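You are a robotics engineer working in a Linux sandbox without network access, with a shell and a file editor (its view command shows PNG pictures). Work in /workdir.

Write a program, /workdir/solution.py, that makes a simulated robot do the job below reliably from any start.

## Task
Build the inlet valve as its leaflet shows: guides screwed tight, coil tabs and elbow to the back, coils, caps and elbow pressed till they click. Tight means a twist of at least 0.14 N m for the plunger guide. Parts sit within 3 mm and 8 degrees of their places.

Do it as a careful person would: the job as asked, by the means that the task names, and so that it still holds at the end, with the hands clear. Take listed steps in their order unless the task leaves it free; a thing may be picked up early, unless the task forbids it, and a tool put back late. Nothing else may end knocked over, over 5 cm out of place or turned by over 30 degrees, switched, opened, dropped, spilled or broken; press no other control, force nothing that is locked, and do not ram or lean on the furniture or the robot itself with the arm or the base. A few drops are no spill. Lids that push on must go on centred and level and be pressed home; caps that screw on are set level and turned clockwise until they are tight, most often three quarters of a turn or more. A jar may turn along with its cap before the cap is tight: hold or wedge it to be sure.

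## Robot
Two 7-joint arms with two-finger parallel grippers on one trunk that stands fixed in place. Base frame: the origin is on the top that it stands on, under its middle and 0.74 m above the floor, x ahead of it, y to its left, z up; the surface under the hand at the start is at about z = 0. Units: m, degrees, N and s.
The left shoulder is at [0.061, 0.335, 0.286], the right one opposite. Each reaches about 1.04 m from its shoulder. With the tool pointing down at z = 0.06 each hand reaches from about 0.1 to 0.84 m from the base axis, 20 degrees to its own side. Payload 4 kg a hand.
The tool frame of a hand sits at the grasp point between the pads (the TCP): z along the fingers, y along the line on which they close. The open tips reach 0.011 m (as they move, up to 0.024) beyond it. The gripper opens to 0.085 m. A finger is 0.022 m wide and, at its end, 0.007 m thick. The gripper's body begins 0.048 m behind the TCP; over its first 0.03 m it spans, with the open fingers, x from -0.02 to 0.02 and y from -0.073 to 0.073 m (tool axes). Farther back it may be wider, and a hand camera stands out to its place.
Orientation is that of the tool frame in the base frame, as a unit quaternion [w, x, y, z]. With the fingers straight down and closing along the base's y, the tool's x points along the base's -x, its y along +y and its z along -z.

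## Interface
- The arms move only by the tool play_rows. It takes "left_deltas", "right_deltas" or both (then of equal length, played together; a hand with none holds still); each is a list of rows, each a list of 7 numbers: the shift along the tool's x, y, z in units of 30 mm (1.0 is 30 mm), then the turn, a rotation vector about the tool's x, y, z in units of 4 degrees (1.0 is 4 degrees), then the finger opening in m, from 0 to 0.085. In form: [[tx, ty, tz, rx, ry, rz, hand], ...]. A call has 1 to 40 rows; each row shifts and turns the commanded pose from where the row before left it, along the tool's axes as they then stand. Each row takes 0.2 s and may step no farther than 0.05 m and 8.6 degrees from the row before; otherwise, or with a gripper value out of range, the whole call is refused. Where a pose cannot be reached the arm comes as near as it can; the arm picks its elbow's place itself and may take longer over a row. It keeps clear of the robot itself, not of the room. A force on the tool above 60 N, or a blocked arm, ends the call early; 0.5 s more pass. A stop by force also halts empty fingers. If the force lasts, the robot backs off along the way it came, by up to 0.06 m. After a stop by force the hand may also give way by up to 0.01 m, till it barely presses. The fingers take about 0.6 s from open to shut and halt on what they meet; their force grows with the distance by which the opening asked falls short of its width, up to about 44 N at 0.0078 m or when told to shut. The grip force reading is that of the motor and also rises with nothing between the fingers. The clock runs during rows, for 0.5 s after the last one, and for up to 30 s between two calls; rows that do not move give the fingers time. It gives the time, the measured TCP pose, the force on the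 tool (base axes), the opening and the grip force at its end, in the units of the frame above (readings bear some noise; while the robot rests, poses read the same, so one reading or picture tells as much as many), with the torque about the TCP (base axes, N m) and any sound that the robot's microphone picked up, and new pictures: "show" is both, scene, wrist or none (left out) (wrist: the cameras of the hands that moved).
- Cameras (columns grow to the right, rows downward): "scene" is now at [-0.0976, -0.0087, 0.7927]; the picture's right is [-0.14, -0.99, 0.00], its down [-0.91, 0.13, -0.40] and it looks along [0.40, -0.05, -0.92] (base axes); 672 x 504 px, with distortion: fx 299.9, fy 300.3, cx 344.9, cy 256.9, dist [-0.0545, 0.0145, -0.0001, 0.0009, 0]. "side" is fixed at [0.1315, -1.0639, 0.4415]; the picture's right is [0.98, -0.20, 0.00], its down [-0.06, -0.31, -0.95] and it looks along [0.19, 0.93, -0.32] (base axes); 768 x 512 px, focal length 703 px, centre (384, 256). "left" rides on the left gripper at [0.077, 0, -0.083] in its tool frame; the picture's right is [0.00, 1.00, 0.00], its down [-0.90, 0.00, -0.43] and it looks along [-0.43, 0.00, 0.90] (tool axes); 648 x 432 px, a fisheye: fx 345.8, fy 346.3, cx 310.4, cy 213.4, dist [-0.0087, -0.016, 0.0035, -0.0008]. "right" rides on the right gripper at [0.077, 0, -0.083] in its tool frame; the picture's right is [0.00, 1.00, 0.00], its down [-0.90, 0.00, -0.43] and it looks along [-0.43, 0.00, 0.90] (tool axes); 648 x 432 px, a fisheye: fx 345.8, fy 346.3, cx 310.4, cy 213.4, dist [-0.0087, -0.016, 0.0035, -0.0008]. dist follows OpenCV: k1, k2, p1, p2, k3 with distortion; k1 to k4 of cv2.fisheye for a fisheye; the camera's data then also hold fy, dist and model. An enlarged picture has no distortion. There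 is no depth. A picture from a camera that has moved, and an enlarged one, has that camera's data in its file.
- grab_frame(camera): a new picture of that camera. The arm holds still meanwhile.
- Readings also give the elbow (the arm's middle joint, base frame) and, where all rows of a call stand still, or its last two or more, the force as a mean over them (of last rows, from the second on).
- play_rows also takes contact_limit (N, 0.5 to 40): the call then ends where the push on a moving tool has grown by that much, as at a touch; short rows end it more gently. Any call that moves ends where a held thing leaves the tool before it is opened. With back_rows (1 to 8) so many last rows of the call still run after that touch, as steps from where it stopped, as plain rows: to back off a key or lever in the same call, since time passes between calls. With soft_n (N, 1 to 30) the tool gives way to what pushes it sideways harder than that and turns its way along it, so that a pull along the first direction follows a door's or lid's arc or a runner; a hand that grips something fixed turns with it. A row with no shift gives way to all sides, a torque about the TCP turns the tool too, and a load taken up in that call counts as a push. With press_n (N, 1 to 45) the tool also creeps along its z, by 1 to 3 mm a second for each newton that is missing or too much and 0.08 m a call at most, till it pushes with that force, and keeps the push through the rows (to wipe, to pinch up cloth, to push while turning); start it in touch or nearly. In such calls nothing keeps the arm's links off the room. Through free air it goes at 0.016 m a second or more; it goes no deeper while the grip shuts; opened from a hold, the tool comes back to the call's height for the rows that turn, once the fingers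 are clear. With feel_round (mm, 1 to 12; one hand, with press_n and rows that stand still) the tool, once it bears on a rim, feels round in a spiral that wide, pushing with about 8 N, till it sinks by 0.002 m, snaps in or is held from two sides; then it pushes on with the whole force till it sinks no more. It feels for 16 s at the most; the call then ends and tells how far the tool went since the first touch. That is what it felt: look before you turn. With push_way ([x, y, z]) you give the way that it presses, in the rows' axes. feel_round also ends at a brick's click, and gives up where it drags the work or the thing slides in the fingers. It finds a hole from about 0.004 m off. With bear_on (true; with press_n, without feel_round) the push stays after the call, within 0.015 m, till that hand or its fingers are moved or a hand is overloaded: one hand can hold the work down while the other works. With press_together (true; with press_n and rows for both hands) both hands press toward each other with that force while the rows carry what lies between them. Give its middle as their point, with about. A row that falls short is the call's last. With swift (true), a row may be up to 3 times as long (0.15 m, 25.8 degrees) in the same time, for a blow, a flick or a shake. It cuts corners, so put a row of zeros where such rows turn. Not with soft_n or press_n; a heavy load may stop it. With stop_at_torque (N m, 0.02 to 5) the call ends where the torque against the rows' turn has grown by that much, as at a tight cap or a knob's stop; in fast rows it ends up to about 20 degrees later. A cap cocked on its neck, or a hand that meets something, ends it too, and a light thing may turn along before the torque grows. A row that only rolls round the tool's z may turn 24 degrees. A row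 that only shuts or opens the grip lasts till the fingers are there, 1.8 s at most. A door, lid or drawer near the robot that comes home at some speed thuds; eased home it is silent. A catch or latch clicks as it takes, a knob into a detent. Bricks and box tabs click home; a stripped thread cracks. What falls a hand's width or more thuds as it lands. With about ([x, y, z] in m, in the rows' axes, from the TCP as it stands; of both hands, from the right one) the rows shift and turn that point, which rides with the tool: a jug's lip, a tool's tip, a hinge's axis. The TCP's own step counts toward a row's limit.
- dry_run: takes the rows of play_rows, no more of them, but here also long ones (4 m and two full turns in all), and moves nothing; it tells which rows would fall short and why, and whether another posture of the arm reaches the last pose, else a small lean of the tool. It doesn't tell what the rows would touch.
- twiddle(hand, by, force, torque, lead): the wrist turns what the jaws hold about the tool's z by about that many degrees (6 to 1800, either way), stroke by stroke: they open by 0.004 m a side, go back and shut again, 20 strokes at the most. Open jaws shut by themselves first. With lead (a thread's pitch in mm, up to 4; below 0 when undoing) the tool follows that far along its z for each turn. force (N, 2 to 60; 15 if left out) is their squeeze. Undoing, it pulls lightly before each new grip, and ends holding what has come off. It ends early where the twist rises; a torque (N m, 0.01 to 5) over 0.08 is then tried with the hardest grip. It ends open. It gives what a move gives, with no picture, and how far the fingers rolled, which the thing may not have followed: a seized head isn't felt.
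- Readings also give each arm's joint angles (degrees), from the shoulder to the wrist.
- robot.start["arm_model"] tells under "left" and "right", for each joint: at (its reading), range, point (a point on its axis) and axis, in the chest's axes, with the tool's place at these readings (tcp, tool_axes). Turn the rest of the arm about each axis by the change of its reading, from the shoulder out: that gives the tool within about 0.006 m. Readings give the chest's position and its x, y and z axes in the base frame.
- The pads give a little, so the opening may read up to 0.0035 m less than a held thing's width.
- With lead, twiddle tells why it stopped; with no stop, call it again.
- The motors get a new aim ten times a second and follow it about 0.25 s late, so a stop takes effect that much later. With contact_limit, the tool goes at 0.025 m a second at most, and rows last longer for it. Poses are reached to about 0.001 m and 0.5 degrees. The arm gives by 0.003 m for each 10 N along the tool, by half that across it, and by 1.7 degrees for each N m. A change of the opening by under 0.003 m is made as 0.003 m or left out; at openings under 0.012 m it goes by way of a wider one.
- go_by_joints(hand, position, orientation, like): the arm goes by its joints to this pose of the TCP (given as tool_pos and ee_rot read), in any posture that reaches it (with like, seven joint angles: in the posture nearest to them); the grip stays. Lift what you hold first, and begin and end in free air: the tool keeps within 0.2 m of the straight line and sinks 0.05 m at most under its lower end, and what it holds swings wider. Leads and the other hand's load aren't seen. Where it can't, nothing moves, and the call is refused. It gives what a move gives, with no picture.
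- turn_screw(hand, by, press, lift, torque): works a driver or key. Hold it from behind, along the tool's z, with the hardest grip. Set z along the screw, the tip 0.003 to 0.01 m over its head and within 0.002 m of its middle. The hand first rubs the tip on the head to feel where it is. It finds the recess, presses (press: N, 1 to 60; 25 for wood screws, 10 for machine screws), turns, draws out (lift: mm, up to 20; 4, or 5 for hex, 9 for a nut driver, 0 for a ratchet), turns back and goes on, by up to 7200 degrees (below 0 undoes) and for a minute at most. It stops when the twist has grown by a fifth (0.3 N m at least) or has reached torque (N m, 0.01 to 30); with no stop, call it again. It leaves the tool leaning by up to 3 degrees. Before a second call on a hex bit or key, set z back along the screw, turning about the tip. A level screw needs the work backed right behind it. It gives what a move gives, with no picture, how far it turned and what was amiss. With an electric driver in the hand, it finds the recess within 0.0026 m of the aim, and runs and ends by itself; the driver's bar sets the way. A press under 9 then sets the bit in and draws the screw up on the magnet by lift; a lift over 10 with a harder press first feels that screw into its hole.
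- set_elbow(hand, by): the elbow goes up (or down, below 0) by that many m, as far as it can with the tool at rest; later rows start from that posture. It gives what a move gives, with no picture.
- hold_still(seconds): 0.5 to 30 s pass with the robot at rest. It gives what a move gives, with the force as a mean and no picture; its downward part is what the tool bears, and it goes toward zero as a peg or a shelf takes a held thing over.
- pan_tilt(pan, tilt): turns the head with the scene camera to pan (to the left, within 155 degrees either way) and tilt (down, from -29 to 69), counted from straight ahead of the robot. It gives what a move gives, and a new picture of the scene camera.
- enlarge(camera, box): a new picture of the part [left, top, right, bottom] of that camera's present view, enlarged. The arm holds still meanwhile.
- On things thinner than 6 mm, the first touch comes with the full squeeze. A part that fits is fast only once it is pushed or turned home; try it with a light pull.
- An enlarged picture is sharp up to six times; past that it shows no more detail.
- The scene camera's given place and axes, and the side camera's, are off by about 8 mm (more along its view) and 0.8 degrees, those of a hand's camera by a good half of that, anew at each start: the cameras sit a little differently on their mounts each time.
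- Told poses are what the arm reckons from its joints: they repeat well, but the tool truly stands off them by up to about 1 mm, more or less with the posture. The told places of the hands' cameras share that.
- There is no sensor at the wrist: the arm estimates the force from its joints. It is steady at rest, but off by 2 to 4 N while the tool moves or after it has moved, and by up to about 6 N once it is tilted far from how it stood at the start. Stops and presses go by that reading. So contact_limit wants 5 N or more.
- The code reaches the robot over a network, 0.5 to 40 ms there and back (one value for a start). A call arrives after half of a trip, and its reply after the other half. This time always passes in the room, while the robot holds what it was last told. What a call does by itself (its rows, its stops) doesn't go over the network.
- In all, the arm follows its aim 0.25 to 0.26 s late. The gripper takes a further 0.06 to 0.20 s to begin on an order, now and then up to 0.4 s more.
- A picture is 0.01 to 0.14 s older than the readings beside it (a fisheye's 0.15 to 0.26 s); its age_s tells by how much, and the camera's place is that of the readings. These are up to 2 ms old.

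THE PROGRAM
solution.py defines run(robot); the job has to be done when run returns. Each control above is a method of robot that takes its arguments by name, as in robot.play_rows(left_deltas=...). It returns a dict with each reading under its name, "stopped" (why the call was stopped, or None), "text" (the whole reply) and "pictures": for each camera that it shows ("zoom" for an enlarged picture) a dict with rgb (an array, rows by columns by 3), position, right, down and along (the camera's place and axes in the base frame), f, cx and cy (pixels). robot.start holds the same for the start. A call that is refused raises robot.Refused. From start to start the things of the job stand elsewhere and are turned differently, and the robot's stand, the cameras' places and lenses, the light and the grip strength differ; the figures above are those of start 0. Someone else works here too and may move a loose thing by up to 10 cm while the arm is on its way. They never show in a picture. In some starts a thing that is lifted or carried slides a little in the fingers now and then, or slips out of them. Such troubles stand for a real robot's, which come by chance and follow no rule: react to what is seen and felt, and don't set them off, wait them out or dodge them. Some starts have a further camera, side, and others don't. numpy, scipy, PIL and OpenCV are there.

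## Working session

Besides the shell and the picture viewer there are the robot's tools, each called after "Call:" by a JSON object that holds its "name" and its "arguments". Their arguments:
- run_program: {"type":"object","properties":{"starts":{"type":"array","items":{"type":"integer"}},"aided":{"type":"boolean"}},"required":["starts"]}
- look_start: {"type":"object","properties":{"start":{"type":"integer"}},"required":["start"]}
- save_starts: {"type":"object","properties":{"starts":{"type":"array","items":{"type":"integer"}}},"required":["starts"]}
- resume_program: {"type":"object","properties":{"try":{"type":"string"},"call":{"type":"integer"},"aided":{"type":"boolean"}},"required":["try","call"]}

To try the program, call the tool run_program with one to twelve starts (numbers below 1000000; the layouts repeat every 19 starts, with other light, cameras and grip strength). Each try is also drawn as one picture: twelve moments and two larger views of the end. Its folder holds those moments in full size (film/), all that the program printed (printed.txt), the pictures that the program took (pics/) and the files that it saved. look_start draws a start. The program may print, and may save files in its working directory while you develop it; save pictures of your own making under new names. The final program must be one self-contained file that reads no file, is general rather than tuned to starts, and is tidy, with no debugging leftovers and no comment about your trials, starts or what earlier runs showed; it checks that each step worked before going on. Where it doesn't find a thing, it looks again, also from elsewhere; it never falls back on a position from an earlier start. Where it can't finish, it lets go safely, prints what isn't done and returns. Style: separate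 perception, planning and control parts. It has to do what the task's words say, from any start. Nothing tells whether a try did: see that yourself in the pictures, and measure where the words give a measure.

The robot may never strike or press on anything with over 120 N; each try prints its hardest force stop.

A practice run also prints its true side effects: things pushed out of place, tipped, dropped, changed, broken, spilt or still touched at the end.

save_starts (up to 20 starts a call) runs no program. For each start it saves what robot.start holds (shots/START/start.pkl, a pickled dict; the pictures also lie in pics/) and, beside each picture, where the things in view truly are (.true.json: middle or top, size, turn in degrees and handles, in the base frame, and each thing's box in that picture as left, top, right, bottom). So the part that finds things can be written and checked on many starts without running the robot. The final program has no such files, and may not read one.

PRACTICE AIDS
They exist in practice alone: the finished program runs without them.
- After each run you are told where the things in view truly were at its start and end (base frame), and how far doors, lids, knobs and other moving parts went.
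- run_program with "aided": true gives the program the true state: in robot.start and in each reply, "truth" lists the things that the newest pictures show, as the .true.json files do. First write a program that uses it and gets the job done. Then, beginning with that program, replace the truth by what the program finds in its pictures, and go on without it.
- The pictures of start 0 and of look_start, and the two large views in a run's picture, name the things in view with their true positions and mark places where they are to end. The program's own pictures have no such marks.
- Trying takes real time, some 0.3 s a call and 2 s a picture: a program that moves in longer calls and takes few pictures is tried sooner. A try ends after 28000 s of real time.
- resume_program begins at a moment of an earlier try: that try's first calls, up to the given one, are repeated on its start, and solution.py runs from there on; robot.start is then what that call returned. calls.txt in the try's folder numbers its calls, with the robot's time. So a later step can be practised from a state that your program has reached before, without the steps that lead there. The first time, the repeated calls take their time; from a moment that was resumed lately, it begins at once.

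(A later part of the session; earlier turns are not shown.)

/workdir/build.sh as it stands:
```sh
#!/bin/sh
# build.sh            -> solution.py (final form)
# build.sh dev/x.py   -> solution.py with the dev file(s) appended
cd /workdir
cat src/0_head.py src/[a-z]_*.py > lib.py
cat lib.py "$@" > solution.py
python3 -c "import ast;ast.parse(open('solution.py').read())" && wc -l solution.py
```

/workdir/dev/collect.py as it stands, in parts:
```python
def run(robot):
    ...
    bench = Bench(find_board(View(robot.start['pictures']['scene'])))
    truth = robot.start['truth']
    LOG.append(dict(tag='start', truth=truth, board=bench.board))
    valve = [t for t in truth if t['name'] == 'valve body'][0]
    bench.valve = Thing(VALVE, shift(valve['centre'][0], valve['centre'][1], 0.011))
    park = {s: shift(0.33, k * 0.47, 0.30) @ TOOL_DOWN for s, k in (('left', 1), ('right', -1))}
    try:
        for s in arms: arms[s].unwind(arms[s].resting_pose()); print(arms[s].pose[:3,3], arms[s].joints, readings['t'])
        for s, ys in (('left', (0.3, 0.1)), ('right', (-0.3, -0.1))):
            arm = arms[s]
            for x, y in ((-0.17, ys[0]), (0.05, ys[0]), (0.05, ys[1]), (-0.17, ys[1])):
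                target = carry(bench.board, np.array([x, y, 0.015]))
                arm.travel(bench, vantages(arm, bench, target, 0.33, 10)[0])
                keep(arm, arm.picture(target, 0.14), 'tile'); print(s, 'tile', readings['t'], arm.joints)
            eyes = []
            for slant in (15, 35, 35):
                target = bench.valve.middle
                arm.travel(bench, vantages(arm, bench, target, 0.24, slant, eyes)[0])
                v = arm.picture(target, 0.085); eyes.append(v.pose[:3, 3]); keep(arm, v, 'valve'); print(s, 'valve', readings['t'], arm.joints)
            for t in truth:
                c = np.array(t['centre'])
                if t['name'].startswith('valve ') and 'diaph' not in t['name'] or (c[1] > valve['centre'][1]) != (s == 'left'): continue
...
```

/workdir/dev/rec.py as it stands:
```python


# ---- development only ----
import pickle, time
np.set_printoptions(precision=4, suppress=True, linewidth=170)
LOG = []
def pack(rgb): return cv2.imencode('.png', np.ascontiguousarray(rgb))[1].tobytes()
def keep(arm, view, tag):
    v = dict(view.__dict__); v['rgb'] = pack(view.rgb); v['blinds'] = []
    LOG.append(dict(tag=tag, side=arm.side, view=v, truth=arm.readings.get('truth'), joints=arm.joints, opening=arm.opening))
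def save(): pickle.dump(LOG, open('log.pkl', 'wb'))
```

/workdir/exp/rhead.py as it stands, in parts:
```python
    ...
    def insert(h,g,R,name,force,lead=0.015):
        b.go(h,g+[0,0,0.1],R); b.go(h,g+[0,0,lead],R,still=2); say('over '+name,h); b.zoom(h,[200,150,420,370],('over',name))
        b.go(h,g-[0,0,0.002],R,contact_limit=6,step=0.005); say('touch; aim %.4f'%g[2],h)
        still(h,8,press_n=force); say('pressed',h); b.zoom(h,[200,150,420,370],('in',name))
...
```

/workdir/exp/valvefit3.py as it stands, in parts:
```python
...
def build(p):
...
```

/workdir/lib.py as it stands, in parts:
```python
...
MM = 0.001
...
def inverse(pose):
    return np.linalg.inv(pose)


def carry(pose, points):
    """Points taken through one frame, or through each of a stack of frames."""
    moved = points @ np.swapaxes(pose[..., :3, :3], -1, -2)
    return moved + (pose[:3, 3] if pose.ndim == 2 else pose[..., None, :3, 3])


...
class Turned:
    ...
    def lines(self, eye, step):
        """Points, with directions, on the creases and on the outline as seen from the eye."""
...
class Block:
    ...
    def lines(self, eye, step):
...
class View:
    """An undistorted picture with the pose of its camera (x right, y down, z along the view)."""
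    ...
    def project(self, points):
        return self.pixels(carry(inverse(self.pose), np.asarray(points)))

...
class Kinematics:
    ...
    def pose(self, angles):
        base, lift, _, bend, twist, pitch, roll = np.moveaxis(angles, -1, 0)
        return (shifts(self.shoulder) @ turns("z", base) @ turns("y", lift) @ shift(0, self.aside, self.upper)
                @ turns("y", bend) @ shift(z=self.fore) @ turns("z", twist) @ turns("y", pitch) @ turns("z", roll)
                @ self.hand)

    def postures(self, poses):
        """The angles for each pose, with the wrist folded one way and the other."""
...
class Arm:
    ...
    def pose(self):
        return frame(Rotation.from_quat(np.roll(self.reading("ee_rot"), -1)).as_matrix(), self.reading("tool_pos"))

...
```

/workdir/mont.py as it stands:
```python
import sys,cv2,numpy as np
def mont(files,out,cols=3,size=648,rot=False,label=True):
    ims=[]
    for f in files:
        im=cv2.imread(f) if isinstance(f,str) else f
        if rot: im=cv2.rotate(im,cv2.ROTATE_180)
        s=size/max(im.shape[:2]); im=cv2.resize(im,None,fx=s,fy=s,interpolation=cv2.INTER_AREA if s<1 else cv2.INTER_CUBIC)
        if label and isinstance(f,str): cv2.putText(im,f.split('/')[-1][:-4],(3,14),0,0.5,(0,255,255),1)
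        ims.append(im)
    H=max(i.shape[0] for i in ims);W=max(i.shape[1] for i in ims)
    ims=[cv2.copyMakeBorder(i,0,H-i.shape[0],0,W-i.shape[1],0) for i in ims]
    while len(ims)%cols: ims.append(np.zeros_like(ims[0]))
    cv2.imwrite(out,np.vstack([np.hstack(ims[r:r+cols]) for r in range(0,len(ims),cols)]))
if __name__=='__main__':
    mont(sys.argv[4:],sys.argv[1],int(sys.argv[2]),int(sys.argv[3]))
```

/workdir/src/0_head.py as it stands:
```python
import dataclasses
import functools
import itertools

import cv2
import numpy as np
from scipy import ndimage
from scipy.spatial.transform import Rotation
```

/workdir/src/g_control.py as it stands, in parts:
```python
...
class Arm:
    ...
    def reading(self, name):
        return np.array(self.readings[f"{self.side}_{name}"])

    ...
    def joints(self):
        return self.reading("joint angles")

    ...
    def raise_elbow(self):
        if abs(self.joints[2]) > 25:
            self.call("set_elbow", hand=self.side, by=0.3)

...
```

Call:
{"name": "run_program", "arguments": {"starts": [9,6,10,15], "aided": true}}

```text
start 9: the program ran to its end; ended at 122 s after 87 calls; force stops 0; side effects: none; picture: runs/018_start9/film.png
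truly, at the start (base frame, m): valve diaphragm middle [0.16, 0.251, 0.009], turned 105.0 degrees; steel plunger middle [0.165, -0.104, 0.004], turned 88.0 degrees; filter screen middle [0.319, 0.173, 0.021], turned 77.0 degrees; valve diaphragm middle [0.379, -0.171, 0.019], turned 169.0 degrees; steel plunger middle [0.336, 0.236, 0.026], turned -64.0 degrees; filter screen middle [0.417, -0.066, 0.021], turned -169.0 degrees; plunger guide middle [0.165, 0.313, 0.014], turned -125.0 degrees; red coil middle [0.155, -0.031, 0.016], turned -38.0 degrees; red dust cap middle [0.144, 0.175, 0.016], turned 101.0 degrees; plunger guide middle [0.175, -0.299, 0.021], turned -179.0 degrees; blue coil middle [0.416, 0.093, 0.027], turned 167.0 degrees; blue dust cap middle [0.388, -0.26, 0.028], turned 43.0 degrees; outlet elbow middle [0.374, 0.297, 0.02], turned 171.0 degrees; valve body middle [0.271, 0.02, 0.034], turned -90.0 degrees; valve job board middle [0.341, 0.02, 0.017], turned -90.0 degrees; valve leaflet middle [0.611, -0.25, 0.133], turned -90.0 degrees
truly, at the end (base frame, m): valve diaphragm middle [0.16, 0.251, 0.009], turned 105.0 degrees; steel plunger middle [0.165, -0.104, 0.004], turned 88.0 degrees; filter screen middle [0.319, 0.173, 0.021], turned 77.0 degrees; valve diaphragm middle [0.379, -0.171, 0.019], turned 169.0 degrees; steel plunger middle [0.336, 0.236, 0.026], turned -64.0 degrees; filter screen middle [0.417, -0.066, 0.021], turned -169.0 degrees; plunger guide middle [0.165, 0.313, 0.014], turned -125.0 degrees; red coil middle [0.155, -0.031, 0.016], turned -38.0 degrees; red dust cap middle [0.144, 0.175, 0.016], turned 101.0 degrees; plunger guide middle [0.175, -0.299, 0.021], turned -179.0 degrees; blue coil middle [0.416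, 0.093, 0.027], turned 167.0 degrees; blue dust cap middle [0.388, -0.26, 0.028], turned 43.0 degrees; outlet elbow middle [0.374, 0.297, 0.02], turned 171.0 degrees; valve leaflet middle [0.611, -0.25, 0.133], turned -90.0 degrees
[0.341  0.4603 0.3425] [-17.   -0.2   8.2 100.2  -0.1  80.  -99.8] 3.8
[ 0.3407 -0.4604  0.3428] [-18.7  -0.2   6.6 100.1  -0.1  80.1 100.3] 7.3
left tile 9.5 [  -9.3  -23.2  -12.6  133.4   -2.2   72.  -136.4]
left tile 11.9 [  -7.9    9.2  -15.1  107.7    5.4   65.5 -129.5]
left tile 15.1 [  16.3   18.1  -26.2   97.5   11.2   68.8 -135.8]
left tile 18.4 [  27.6   -4.   -38.   120.4    0.3   64.9 -125.9]
left valve 21.5 [  36.2   20.5  -27.1  108.8   10.2   52.5 -127.8]
left valve 28.8 [ 38.8  38.5 -23.9  83.    9.2  82.1 -18.6]
left valve 33.4 [ 59.1  31.3 -20.2  95.6  25.4  73.7  30.7]
left valve diaphragm 37.1 [ 42.9  19.9  -8.6 134.2   8.1  52.    1.8]
left valve diaphragm 39.9 [ 19.1  28.4   7.4 127.5 -11.9  60.1  -2.2]
left steel plunger 42.4 [ 23.   19.    9.1 120.5  -7.1  51.9  -8.9]
left steel plunger 46.1 [ 32.4  22.6  -7.6 119.2  23.4  55.2  34. ]
left plunger guide 49.8 [ 19.7  16.2   8.9 137.4  -0.8  51.7   5.2]
left plunger guide 53.0 [ -9.4  26.3  24.6 133.9 -19.   59.5   4.9]
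left red dust cap 55.4 [ 34.3  18.4   1.8 133.  -17.8  51.9 -18.5]
left red dust cap 58.2 [ 56.   19.3 -13.3 128.9   7.7  54.3  -0.2]
left outlet elbow 60.6 [ 13.3  19.3  -1.3 121.5  14.6  45.5  49.5]
left outlet elbow 64.7 [ 11.1  31.3  16.2 104.9 -13.3  67.1  -3. ]
park [  0.8  -0.7  25.8 100.7   0.2  80.   -3. ] 69.6
right tile 73.0 [-11.2 -31.1 -11.  136.   -9.2  73.1  64.2]
right tile 75.3 [-11.9   4.8 -17.6 112.7  -1.6  60.8  55.2]
right tile 77.9 [ 14.9  15.5 -27.  100.8   6.7  62.1  16.3]
right tile 81.2 [ 27.8  -5.1 -36.7 121.2  -3.2  59.5  -2.9]
right valve 84.0 [ 39.2  22.6 -26.1 105.5  11.7  55.8 -10.6]
right valve 88.4 [ 31.2  23.1  -8.2 107.8 -23.1  54.2 -69.4]
right valve 103.0 [ 40.8  13.6 -38.  126.   43.5  35.8  98.6]
right steel plunger 110.0 [ 53.6  17.5 -26.6 132.9  26.5  41.3  34.1]
right steel plunger 113.6 [ 51.7  26.7  -8.3 118.1  -2.2  56.  -13.6]
right plunger guide 115.4 [ 25.2  16.2   2.7 134.9   2.9  54.1   5.3]
right plunger guide 119.1 [  0.3  26.3  19.6 129.7 -16.2  62.3   2.5]
park [ -1.6  -0.7  23.5 100.9   0.1  79.7   2.5] 122.4

start 6: the program ran to its end; ended at 102 s after 68 calls; force stops 0; side effects: none; picture: runs/018_start6/film.png
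truly, at the start (base frame, m): valve diaphragm middle [0.185, 0.244, 0.019], turned 172.0 degrees; steel plunger middle [0.149, 0.001, 0.015], turned 28.0 degrees; filter screen middle [0.446, 0.154, 0.021], turned -159.0 degrees; valve diaphragm middle [0.374, -0.093, 0.019], turned 12.0 degrees; steel plunger middle [0.29, 0.111, 0.026], turned -15.0 degrees; filter screen middle [0.389, -0.229, 0.021], turned -121.0 degrees; plunger guide middle [0.159, 0.076, 0.014], turned -53.0 degrees; red coil middle [0.153, -0.12, 0.016], turned 175.0 degrees; red dust cap middle [0.129, 0.185, 0.017], turned -7.0 degrees; plunger guide middle [0.18, -0.264, 0.018], turned -11.0 degrees; blue coil middle [0.375, 0.297, 0.027], turned 103.0 degrees; blue dust cap middle [0.342, -0.273, 0.028], turned -96.0 degrees; outlet elbow middle [0.391, 0.225, 0.02], turned 114.0 degrees; valve leaflet middle [0.621, -0.253, 0.133], turned -90.0 degrees; valve job board middle [0.341, 0.02, 0.017], turned -90.0 degrees; valve body middle [0.271, 0.02, 0.034], turned -90.0 degrees
truly, at the end (base frame, m): valve diaphragm middle [0.185, 0.244, 0.019], turned 172.0 degrees; steel plunger middle [0.149, 0.001, 0.015], turned 28.0 degrees; filter screen middle [0.446, 0.154, 0.021], turned -159.0 degrees; valve diaphragm middle [0.374, -0.093, 0.019], turned 12.0 degrees; steel plunger middle [0.29, 0.111, 0.026], turned -15.0 degrees; filter screen middle [0.389, -0.229, 0.021], turned -121.0 degrees; plunger guide middle [0.159, 0.076, 0.014], turned -53.0 degrees; red coil middle [0.153, -0.12, 0.016], turned 175.0 degrees; red dust cap middle [0.129, 0.185, 0.017], turned -7.0 degrees; plunger guide middle [0.18, -0.264, 0.018], turned -11.0 degrees; blue coil middle [0.375,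 0.297, 0.027], turned 103.0 degrees; blue dust cap middle [0.342, -0.273, 0.028], turned -96.0 degrees; outlet elbow middle [0.391, 0.225, 0.02], turned 114.0 degrees; valve leaflet middle [0.621, -0.253, 0.133], turned -90.0 degrees
[0.3408 0.4596 0.3426] [-11.4  -0.4  13.5 100.4   0.2  80.   99.9] 7.4
[ 0.341  -0.4595  0.3425] [-28.3   0.   -3.3 100.    0.   79.9  99.8] 10.1
left tile 12.8 [  5.5 -20.6   3.1 132.8  -1.4  70.2 132.9]
left tile 15.2 [  6.   11.2   5.6 104.7  -4.1  66.7 136.3]
left tile 17.6 [ 27.   17.6  -4.3  96.1  -2.4  67.2 104.9]
left tile 20.9 [ 39.   -4.7 -15.2 121.6  -5.2  62.2  83.1]
left valve 22.9 [ 44.3  18.2 -12.6 110.    6.7  52.8  74.8]
left valve 28.6 [ 54.8  35.3  10.4  85.6 -11.4  80.8 -11.2]
left valve 31.8 [ 51.6  20.7  24.8 113.1 -34.4  59.8 -52.4]
left steel plunger 35.5 [ 55.9  17.8  27.  124.3 -26.3  45.9 -55.3]
left steel plunger 39.9 [ 49.8  31.1   8.9 102.9  -3.7  67.9   5.7]
left plunger guide 41.9 [ 68.5  18.4   4.9 124.9  -7.2  47.7 -13.4]
left plunger guide 46.0 [ 54.   17.1  14.9 133.1 -36.6  44.5 -40.2]
left outlet elbow 49.8 [ 20.2  24.3  11.8 113.3 -15.4  53.1 -28.6]
left outlet elbow 54.7 [ 25.1  32.1  -4.5 102.1  14.4  65.3  21.8]
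park [ -9.4  -0.7  15.8 100.7   0.   79.7  22.1] 58.3
right tile 61.5 [ -4.5 -23.1  -6.1 133.7  -4.8  72.3 150.6]
right tile 63.9 [ -5.2   9.   -6.7 107.6  -1.2  66.1 134.1]
right tile 67.2 [ 17.4  17.1 -16.3  97.6   1.5  66.5 101.2]
right tile 72.1 [ 29.   -4.  -26.6 120.8  -6.1  62.5  82.6]
right valve 75.9 [ 50.8  21.7  -8.8 104.2   5.7  55.   72.8]
right valve 81.6 [ 59.7  39.3  15.2  78.5 -15.4  84.8 -11.7]
right valve 86.1 [ 46.5  22.4  12.2 108.8 -31.4  57.1 -60.8]
right steel plunger 87.7 [ 73.9  18.    9.2 125.5 -23.9  35.  -91. ]
right steel plunger 93.5 [ 60.   34.  -10.3 100.7  -3.3  65.3 -22.5]
right plunger guide 96.7 [ 34.   18.7  -4.2 131.8   5.4  55.1   2.8]
right plunger guide 99.5 [ 10.5  27.4  12.1 126.7 -14.6  62.4  -1.9]
park [ -1.8  -0.6  23.1 100.5   0.3  80.1  -2. ] 101.9

start 10: the program ran to its end; ended at 131 s after 86 calls; force stops 0; side effects: none; picture: runs/018_start10/film.png
truly, at the start (base frame, m): valve diaphragm middle [0.151, 0.28, 0.009], turned 84.0 degrees; steel plunger middle [0.169, -0.16, 0.015], turned 84.0 degrees; filter screen middle [0.31, 0.321, 0.021], turned -92.0 degrees; valve diaphragm middle [0.364, -0.096, 0.019], turned -104.0 degrees; steel plunger middle [0.364, 0.277, 0.026], turned 24.0 degrees; filter screen middle [0.349, -0.256, 0.021], turned 146.0 degrees; plunger guide middle [0.239, 0.386, 0.025], turned -113.0 degrees; red coil middle [0.266, -0.205, 0.027], turned -42.0 degrees; red dust cap middle [0.146, 0.328, 0.016], turned 84.0 degrees; plunger guide middle [0.143, 0.001, 0.014], turned -158.0 degrees; blue coil middle [0.431, 0.291, 0.027], turned 179.0 degrees; blue dust cap middle [0.415, -0.024, 0.028], turned -111.0 degrees; outlet elbow middle [0.311,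 0.26, 0.02], turned -140.0 degrees; valve body middle [0.271, 0.07, 0.034], turned -90.0 degrees; valve job board middle [0.341, 0.07, 0.017], turned -90.0 degrees; valve leaflet middle [0.617, -0.19, 0.133], turned -90.0 degrees
truly, at the end (base frame, m): valve diaphragm middle [0.151, 0.28, 0.009], turned 84.0 degrees; steel plunger middle [0.169, -0.16, 0.015], turned 84.0 degrees; filter screen middle [0.31, 0.321, 0.021], turned -92.0 degrees; valve diaphragm middle [0.364, -0.096, 0.019], turned -104.0 degrees; steel plunger middle [0.364, 0.277, 0.026], turned 24.0 degrees; filter screen middle [0.349, -0.256, 0.021], turned 146.0 degrees; plunger guide middle [0.239, 0.386, 0.025], turned -113.0 degrees; red coil middle [0.266, -0.205, 0.027], turned -42.0 degrees; red dust cap middle [0.146, 0.328, 0.016], turned 84.0 degrees; plunger guide middle [0.143, 0.001, 0.014], turned -158.0 degrees; blue coil middle [0.431, 0.291, 0.027], turned 179.0 degrees; blue dust cap middle [0.415, -0.024, 0.028], turned -111.0 degrees; outlet elbow middle [0.311, 0.26, 0.02], turned -140.0 degrees
[0.3415 0.46   0.3427] [-19.8  -0.3   5.3 100.3   0.   79.8 -99.7] 2.5
[ 0.3407 -0.4598  0.3426] [-17.   -0.3   8.2 100.3  -0.1  80.  100.1] 6.4
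left tile 9.7 [ -13.5  -18.5   -6.1  131.4    1.2   68.4 -112.5]
left tile 13.0 [  -8.6   13.   -10.1  102.5    6.    66.8 -124. ]
left tile 16.4 [  15.2   18.5  -18.4   95.8    8.6   69.5 -141.4]
left tile 21.4 [  24.2   -7.3  -28.9  123.1   -0.8   65.5 -127.7]
left valve 26.0 [  26.2   16.4  -31.7  115.3    9.7   50.  -137.9]
left valve 33.5 [ 35.3  32.2 -13.9  92.7   0.6  76.6 -18.8]
left valve 38.0 [ 54.8  28.2 -17.  100.2  20.6  72.3  24.3]
left valve diaphragm 41.7 [ 29.5  17.7   0.4 137.6   0.4  50.4   0.4]
left valve diaphragm 44.9 [  1.4  26.   18.1 135.2 -18.5  56.8   2.7]
left steel plunger 47.9 [ 17.7  20.2  17.6 119.2 -15.   52.3 -20.5]
left steel plunger 51.5 [ 25.3  27.    2.  110.7  13.6  60.8  28. ]
left plunger guide 54.4 [  2.    8.2  18.2 137.6   0.5  45.6  15.9]
left plunger guide 59.7 [-13.6  16.   32.7 133.5 -23.1  55.1 -11.2]
left red dust cap 62.9 [  9.8  14.5  11.5 140.6  -2.6  50.8   3.9]
left red dust cap 66.1 [ 40.3  23.6  -5.4 136.7  12.9  55.1   3.5]
left outlet elbow 68.2 [ 20.4  16.1  -2.8 127.3  10.7  46.6  28.5]
left outlet elbow 71.8 [ 11.9  23.8  14.5 119.  -18.3  58.8 -15.1]
park [  0.3  -0.6  25.1 100.5   0.4  80.2 -15.1] 76.9
right tile 79.7 [ -1.3 -25.2 -17.5 133.6 -10.9  69.2  64. ]
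right tile 82.1 [ -5.1   8.3 -17.2 108.9  -0.6  61.8  63.3]
right tile 84.6 [ 20.6  20.3 -23.3  93.9   6.6  64.2  29.9]
right tile 87.8 [ 34.9   2.7 -32.1 115.1   0.9  59.1   7.5]
right valve 91.0 [ 49.3  26.9 -18.2  97.1   9.9  59.1   4. ]
right valve 95.9 [ 43.6  30.3  -0.2  94.4 -22.8  63.5 -62. ]
right valve 107.4 [ 51.   18.6 -30.9 118.2  42.8  39.4  98.1]
right steel plunger 113.5 [ 50.7  12.2 -12.2 135.4   7.6  44.3   6.2]
right steel plunger 117.3 [ 36.   15.8   7.1 134.9 -23.1  48.1 -25.7]
right plunger guide 120.2 [ 67.3  20.9   1.2 120.8 -18.   41.7 -67.6]
right plunger guide 124.7 [ 65.9  35.7 -14.7  98.2   7.3  68.9  -8.4]
park [  0.1  -1.   25.  100.7   0.2  79.9  -8.7] 130.8

start 15: the program ran to its end; ended at 136 s after 84 calls; force stops 0; side effects: none; picture: runs/018_start15/film.png
truly, at the start (base frame, m): valve diaphragm middle [0.202, 0.117, 0.019], turned 168.0 degrees; steel plunger middle [0.261, -0.342, 0.026], turned -158.0 degrees; filter screen middle [0.465, 0.048, 0.021], turned 48.0 degrees; valve diaphragm middle [0.287, -0.384, 0.019], turned -44.0 degrees; steel plunger middle [0.416, -0.119, 0.026], turned 121.0 degrees; filter screen middle [0.331, -0.198, 0.021], turned 2.0 degrees; plunger guide middle [0.128, 0.153, 0.014], turned 159.0 degrees; red coil middle [0.142, -0.309, 0.013], turned 107.0 degrees; red dust cap middle [0.212, 0.24, 0.028], turned -92.0 degrees; plunger guide middle [0.175, -0.417, 0.018], turned -20.0 degrees; blue coil middle [0.408, -0.05, 0.027], turned -59.0 degrees; blue dust cap middle [0.424, -0.158, 0.028], turned 176.0 degrees; outlet elbow middle [0.386, 0.135, 0.02], turned -38.0 degrees; valve leaflet middle [0.611, -0.35, 0.133], turned -90.0 degrees; valve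 job board middle [0.341, -0.08, 0.017], turned -90.0 degrees; valve body middle [0.271, -0.08, 0.034], turned -90.0 degrees
truly, at the end (base frame, m): valve diaphragm middle [0.202, 0.117, 0.019], turned 168.0 degrees; steel plunger middle [0.261, -0.342, 0.026], turned -158.0 degrees; filter screen middle [0.465, 0.048, 0.021], turned 48.0 degrees; valve diaphragm middle [0.287, -0.384, 0.019], turned -44.0 degrees; steel plunger middle [0.416, -0.119, 0.026], turned 121.0 degrees; filter screen middle [0.331, -0.198, 0.021], turned 2.0 degrees; plunger guide middle [0.128, 0.153, 0.014], turned 159.0 degrees; red coil middle [0.142, -0.309, 0.013], turned 107.0 degrees; red dust cap middle [0.212, 0.24, 0.028], turned -92.0 degrees; plunger guide middle [0.175, -0.417, 0.018], turned -20.0 degrees; blue coil middle [0.408, -0.05, 0.027], turned -59.0 degrees; blue dust cap middle [0.424, -0.158, 0.028], turned 176.0 degrees; outlet elbow middle [0.386, 0.135, 0.02], turned -38.0 degrees; valve leaflet middle [0.611, -0.35, 0.133], turned -90.0 degrees
[0.3401 0.4596 0.3431] [-18.1  -0.4   7.  100.3  -0.1  80.  100.2] 3.4
[ 0.3406 -0.4595  0.3429] [-14.5  -0.2  10.7 100.1  -0.1  80.2 -99.9] 7.0
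left tile 10.8 [ -0.6 -26.9 -19.9 133.9 -12.6  69.9  61.6]
left tile 14.1 [ -5.2   7.2 -21.  110.3  -0.4  61.2  59.3]
left tile 18.2 [39.  18.3 -2.9 94.8 -1.1 64.  33.5]
left tile 21.6 [ 56.8   2.4 -14.2 115.3   0.2  58.7   3.8]
left valve 24.2 [56.7 26.8 -8.3 95.6  4.6 59.6  8.5]
left valve 30.0 [ 76.4  24.3  -6.8 105.6  31.7  51.5  77. ]
left valve 43.4 [  60.9   15.4   12.1  119.6  -32.1   32.7 -114.2]
left plunger guide 47.8 [ 36.   19.   -2.6 132.9 -19.5  50.1 -23.2]
left plunger guide 50.6 [ 56.6  21.7 -18.6 126.4   8.3  55.   -6.2]
left outlet elbow 54.4 [ 27.9  28.5 -11.3 106.3  15.   55.9  27.1]
left outlet elbow 59.0 [ 29.1  20.4 -23.3 127.6  51.7  35.6  71.1]
park [-17.3  -0.2   7.7 100.3   0.   80.   71.3] 64.7
right tile 67.4 [ -15.5  -21.2   -1.   133.     2.5   70.9 -136.1]
right tile 70.8 [  -9.     9.3   -5.6  107.2    4.2   65.7 -133.6]
right tile 73.7 [  13.5   14.4  -18.6  101.4    7.4   67.7 -139.6]
right tile 79.1 [  25.6  -13.   -29.3  126.7   -3.3   65.9 -112.9]
right valve 82.0 [  26.4   15.   -29.8  116.9    7.7   49.9 -120.5]
right valve 88.1 [ 32.5  33.6 -24.4  92.6   9.6  78.  -14.6]
right valve 93.1 [ 62.   23.4 -11.  107.5  22.   66.1  35.4]
right steel plunger 97.6 [ 17.    9.6  19.2 135.2   0.4  46.8  16.8]
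right steel plunger 101.6 [  2.3  15.7  39.1 134.7 -28.3  54.3 -16.6]
right steel plunger 105.6 [ 36.4  25.7  18.1 110.1 -26.4  47.4 -76.9]
right steel plunger 117.6 [ 21.8  20.3 -25.5 125.9  52.2  30.1  90.4]
right red coil 124.8 [ 13.7  14.9  -1.  140.7   0.5  49.7  -0.4]
right red coil 128.0 [-16.6  24.3  16.9 137.6 -15.9  55.7   2.5]
right plunger guide 129.6 [-23.4  19.9  22.2 131.   -8.   56.4   7.3]
right plunger guide 132.4 [  0.9  26.9   8.6 127.2  10.5  59.7  14.9]
park [ -9.2  -0.3  15.9 100.4   0.   79.9  14.8] 135.8
```

```bash
cd /workdir; cat runs/018_start10/calls.txt | tr '\n' ';'
```

```text
1 2.5 s go_by_joints;2 6.4 s go_by_joints;3 8.8 s play_rows;4 9.7 s play_rows;5 9.7 s enlarge;6 12.1 s play_rows;7 13.0 s play_rows;8 13.0 s enlarge;9 15.5 s play_rows;10 16.4 s play_rows;11 16.4 s enlarge;12 18.8 s play_rows;13 19.6 s set_elbow;14 20.6 s play_rows;15 21.4 s set_elbow;16 21.4 s enlarge;17 23.4 s play_rows;18 24.2 s set_elbow;19 25.1 s play_rows;20 26.0 s set_elbow;21 26.0 s enlarge;22 28.4 s play_rows;23 29.9 s set_elbow;24 32.0 s play_rows;25 33.5 s set_elbow;26 33.6 s enlarge;27 36.8 s play_rows;28 38.0 s set_elbow;29 38.0 s enlarge;30 40.8 s play_rows;31 41.7 s play_rows;32 41.7 s enlarge;33 44.9 s play_rows;34 44.9 s enlarge;35 47.0 s play_rows;36 47.9 s play_rows;37 47.9 s enlarge;38 51.5 s play_rows;39 51.5 s enlarge;40 54.4 s play_rows;41 54.4 s enlarge;42 57.2 s play_rows;43 58.0 s set_elbow;44 58.9 s play_rows;45 59.7 s set_elbow;46 59.8 s enlarge;47 62.9 s play_rows;48 63.0 s enlarge;49 66.1 s play_rows;50 66.2 s enlarge;51 68.2 s play_rows;52 68.2 s enlarge;53 71.8 s play_rows;54 71.8 s enlarge;55 74.4 s play_rows;56 75.2 s set_elbow;57 76.1 s play_rows;58 76.9 s set_elbow;59 79.7 s play_rows;60 79.7 s enlarge;61 82.1 s play_rows;62 82.2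 s enlarge;63 84.6 s play_rows;64 84.6 s enlarge;65 87.0 s play_rows;66 87.8 s set_elbow;67 87.9 s enlarge;68 89.9 s play_rows;69 91.0 s set_elbow;70 91.1 s enlarge;71 95.9 s play_rows;72 95.9 s enlarge;73 101.2 s play_rows;74 106.3 s play_rows;75 107.4 s set_elbow;76 107.5 s enlarge;77 113.5 s play_rows;78 113.5 s enlarge;79 117.3 s play_rows;80 117.4 s enlarge;81 119.3 s play_rows;82 120.2 s play_rows;83 120.3 s enlarge;84 124.7 s play_rows;85 124.7 s enlarge;86 130.8 s play_rows;
```

```bash
cd /workdir
cat > dev/data.py <<'E'
import sys,pickle,glob,time; sys.path.insert(0,'/workdir')
from lib import *
from mont import mont
np.set_printoptions(precision=4,suppress=True,linewidth=170)
def load(run):
    L=pickle.load(open(glob.glob('/workdir/runs/%s/log.pkl'%run)[0],'rb'))
    for l in L:
        if 'view' in l:
            v=View.__new__(View); v.__dict__.update(l['view']); v.rgb=cv2.imdecode(np.frombuffer(v.rgb,np.uint8),1); l['view']=v
    return L
def bgr(v): return np.ascontiguousarray(v.rgb[...,::-1])
def draw(im,v,model,pose,col=(0,255,255),scale=1):
    p,_=model.lines(carry(inverse(pose),v.pose[:3,3]))
    for x,y in (v.project(carry(pose,p))+.5)*scale-.5: cv2.circle(im,(int(round(x*4)),int(round(y*4))),2,col,-1,cv2.LINE_AA,2)
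    return im
E
python3 - <<'E'
import sys; sys.path.insert(0,'dev')
from data import *
L=load('018_start9'); T=[l for l in L if l['tag']=='tile']
mont([bgr(l['view']) for l in T],'pics/a.png',4,500)
E
```

```text
(no output)
```

View /workdir/pics/a.png

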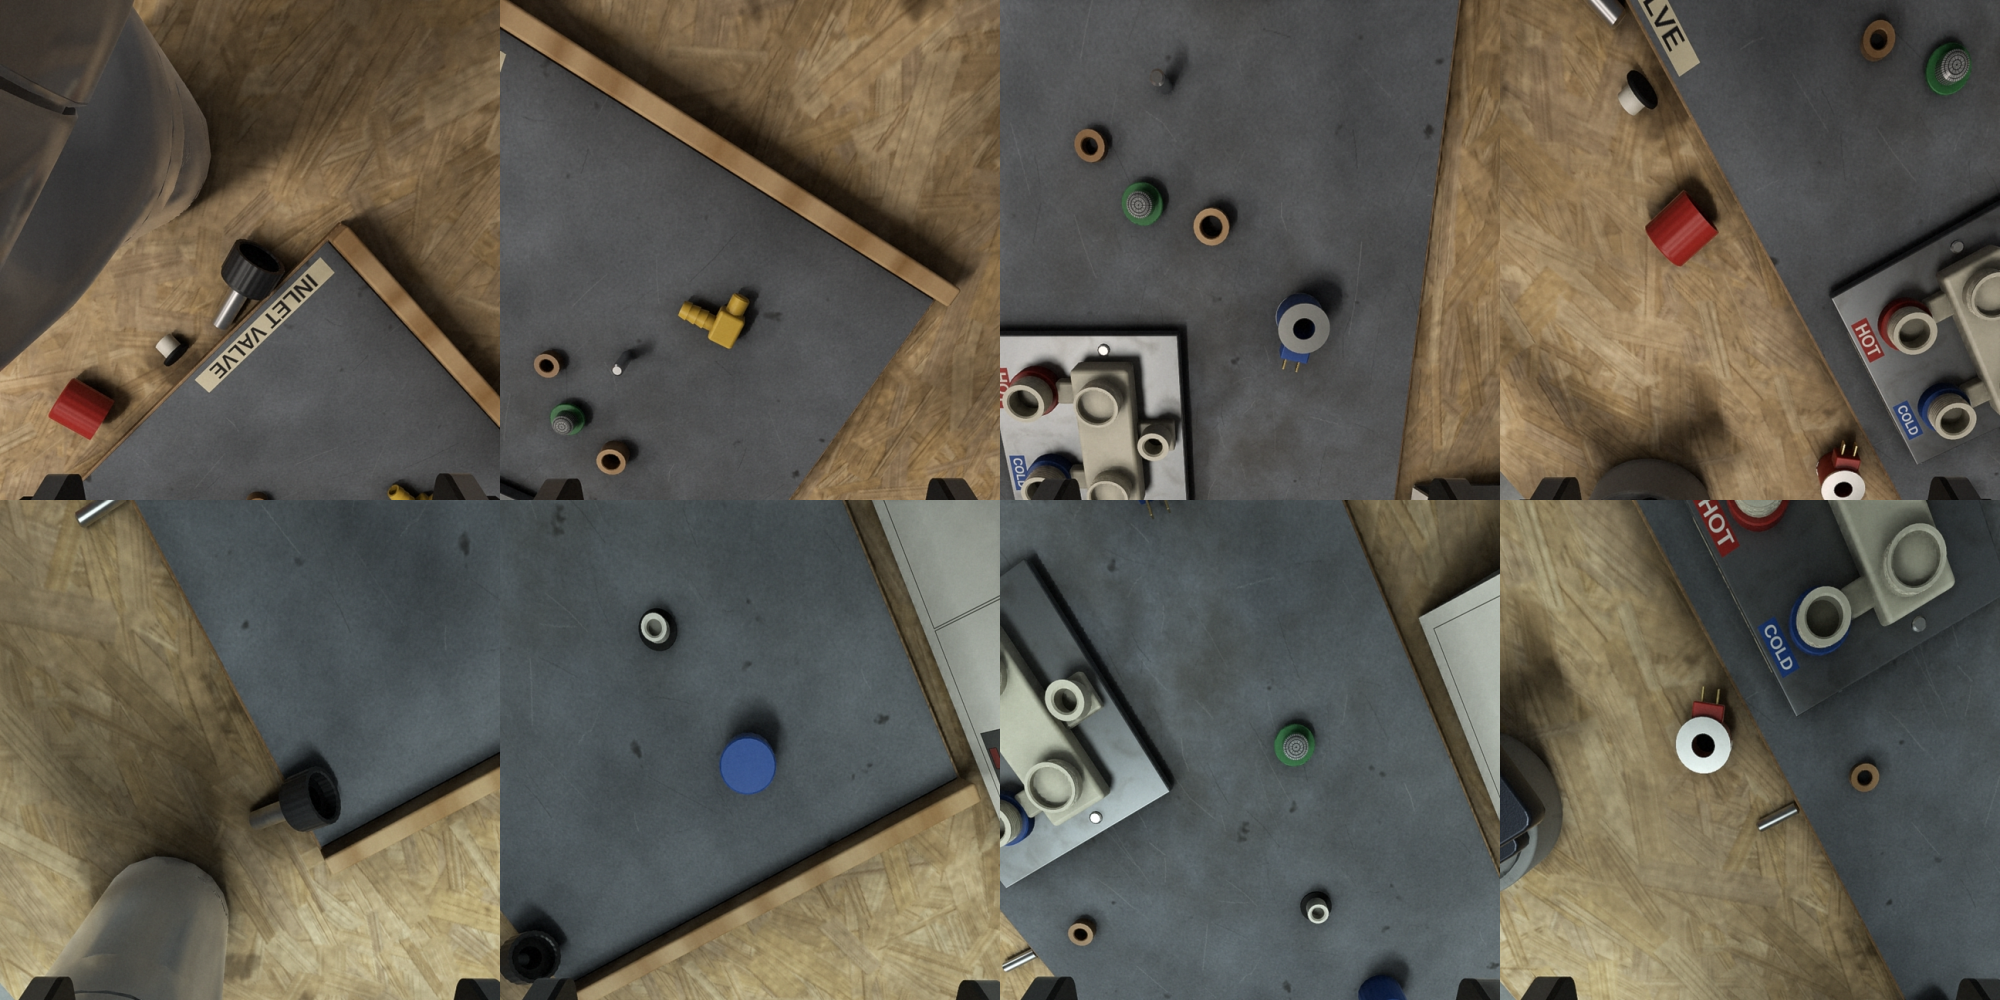

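```bash
cd /workdir; python3 - <<'E'
import sys; sys.path.insert(0,'dev')
from data import *
ims=[]
for r in ('017_start1','018_start9','018_start6','018_start10','018_start15'):
    L=load(r); ims+=[bgr(l['view']) for l in L if l['tag'][0]=='part' and 'steel' in l['tag'][1]]
mont(ims,'pics/a.png',7,285)
E
```

```text
(no output)
```

View /workdir/pics/a.png

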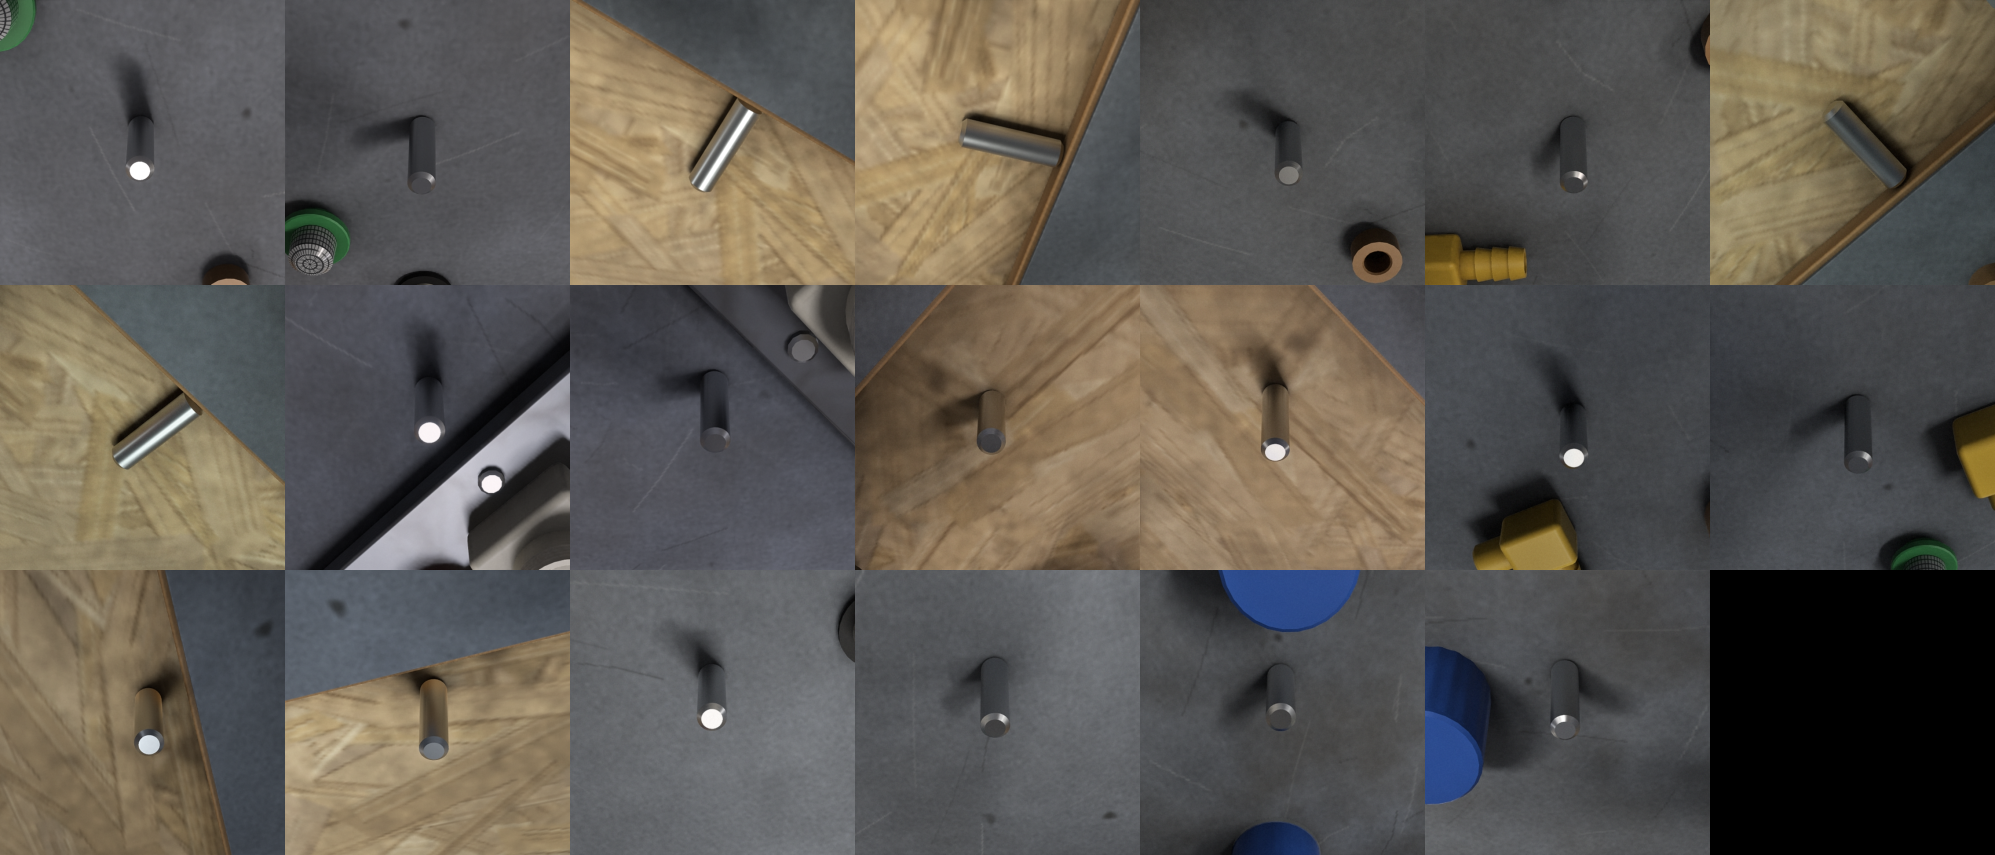

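```bash
cd /workdir; python3 - <<'E'
import re
p='/workdir/dev/collect.py'; s=open(p).read()
s=re.sub(r"; print\(.*","",s)
s=s.replace("(0.3, 0.1)","(0.285, 0.095)").replace("(-0.3, -0.1)","(-0.285, -0.095)").replace("-0.17,","-0.16,").replace("(0.05,","(0.04,").replace("0.33, 10)","0.34, 15)").replace("target, 0.14)","target, 0.15)")
open(p,'w').write(s)
p='/workdir/src/g_control.py'; s=open(p).read()
s=s.replace('''        if abs(self.joints[2]) > 25:
''','''        lift = self.kinematics.postures(self.pose)[0, 1]
        highest = self.kinematics.shoulder[2] + self.kinematics.upper * np.cos(np.radians(lift))
        if self.reading("elbow")[2] < highest - 15 * MM:
''')
open(p,'w').write(s)
E
sh build.sh dev/rec.py dev/collect.py
```

```text
978 solution.py
```

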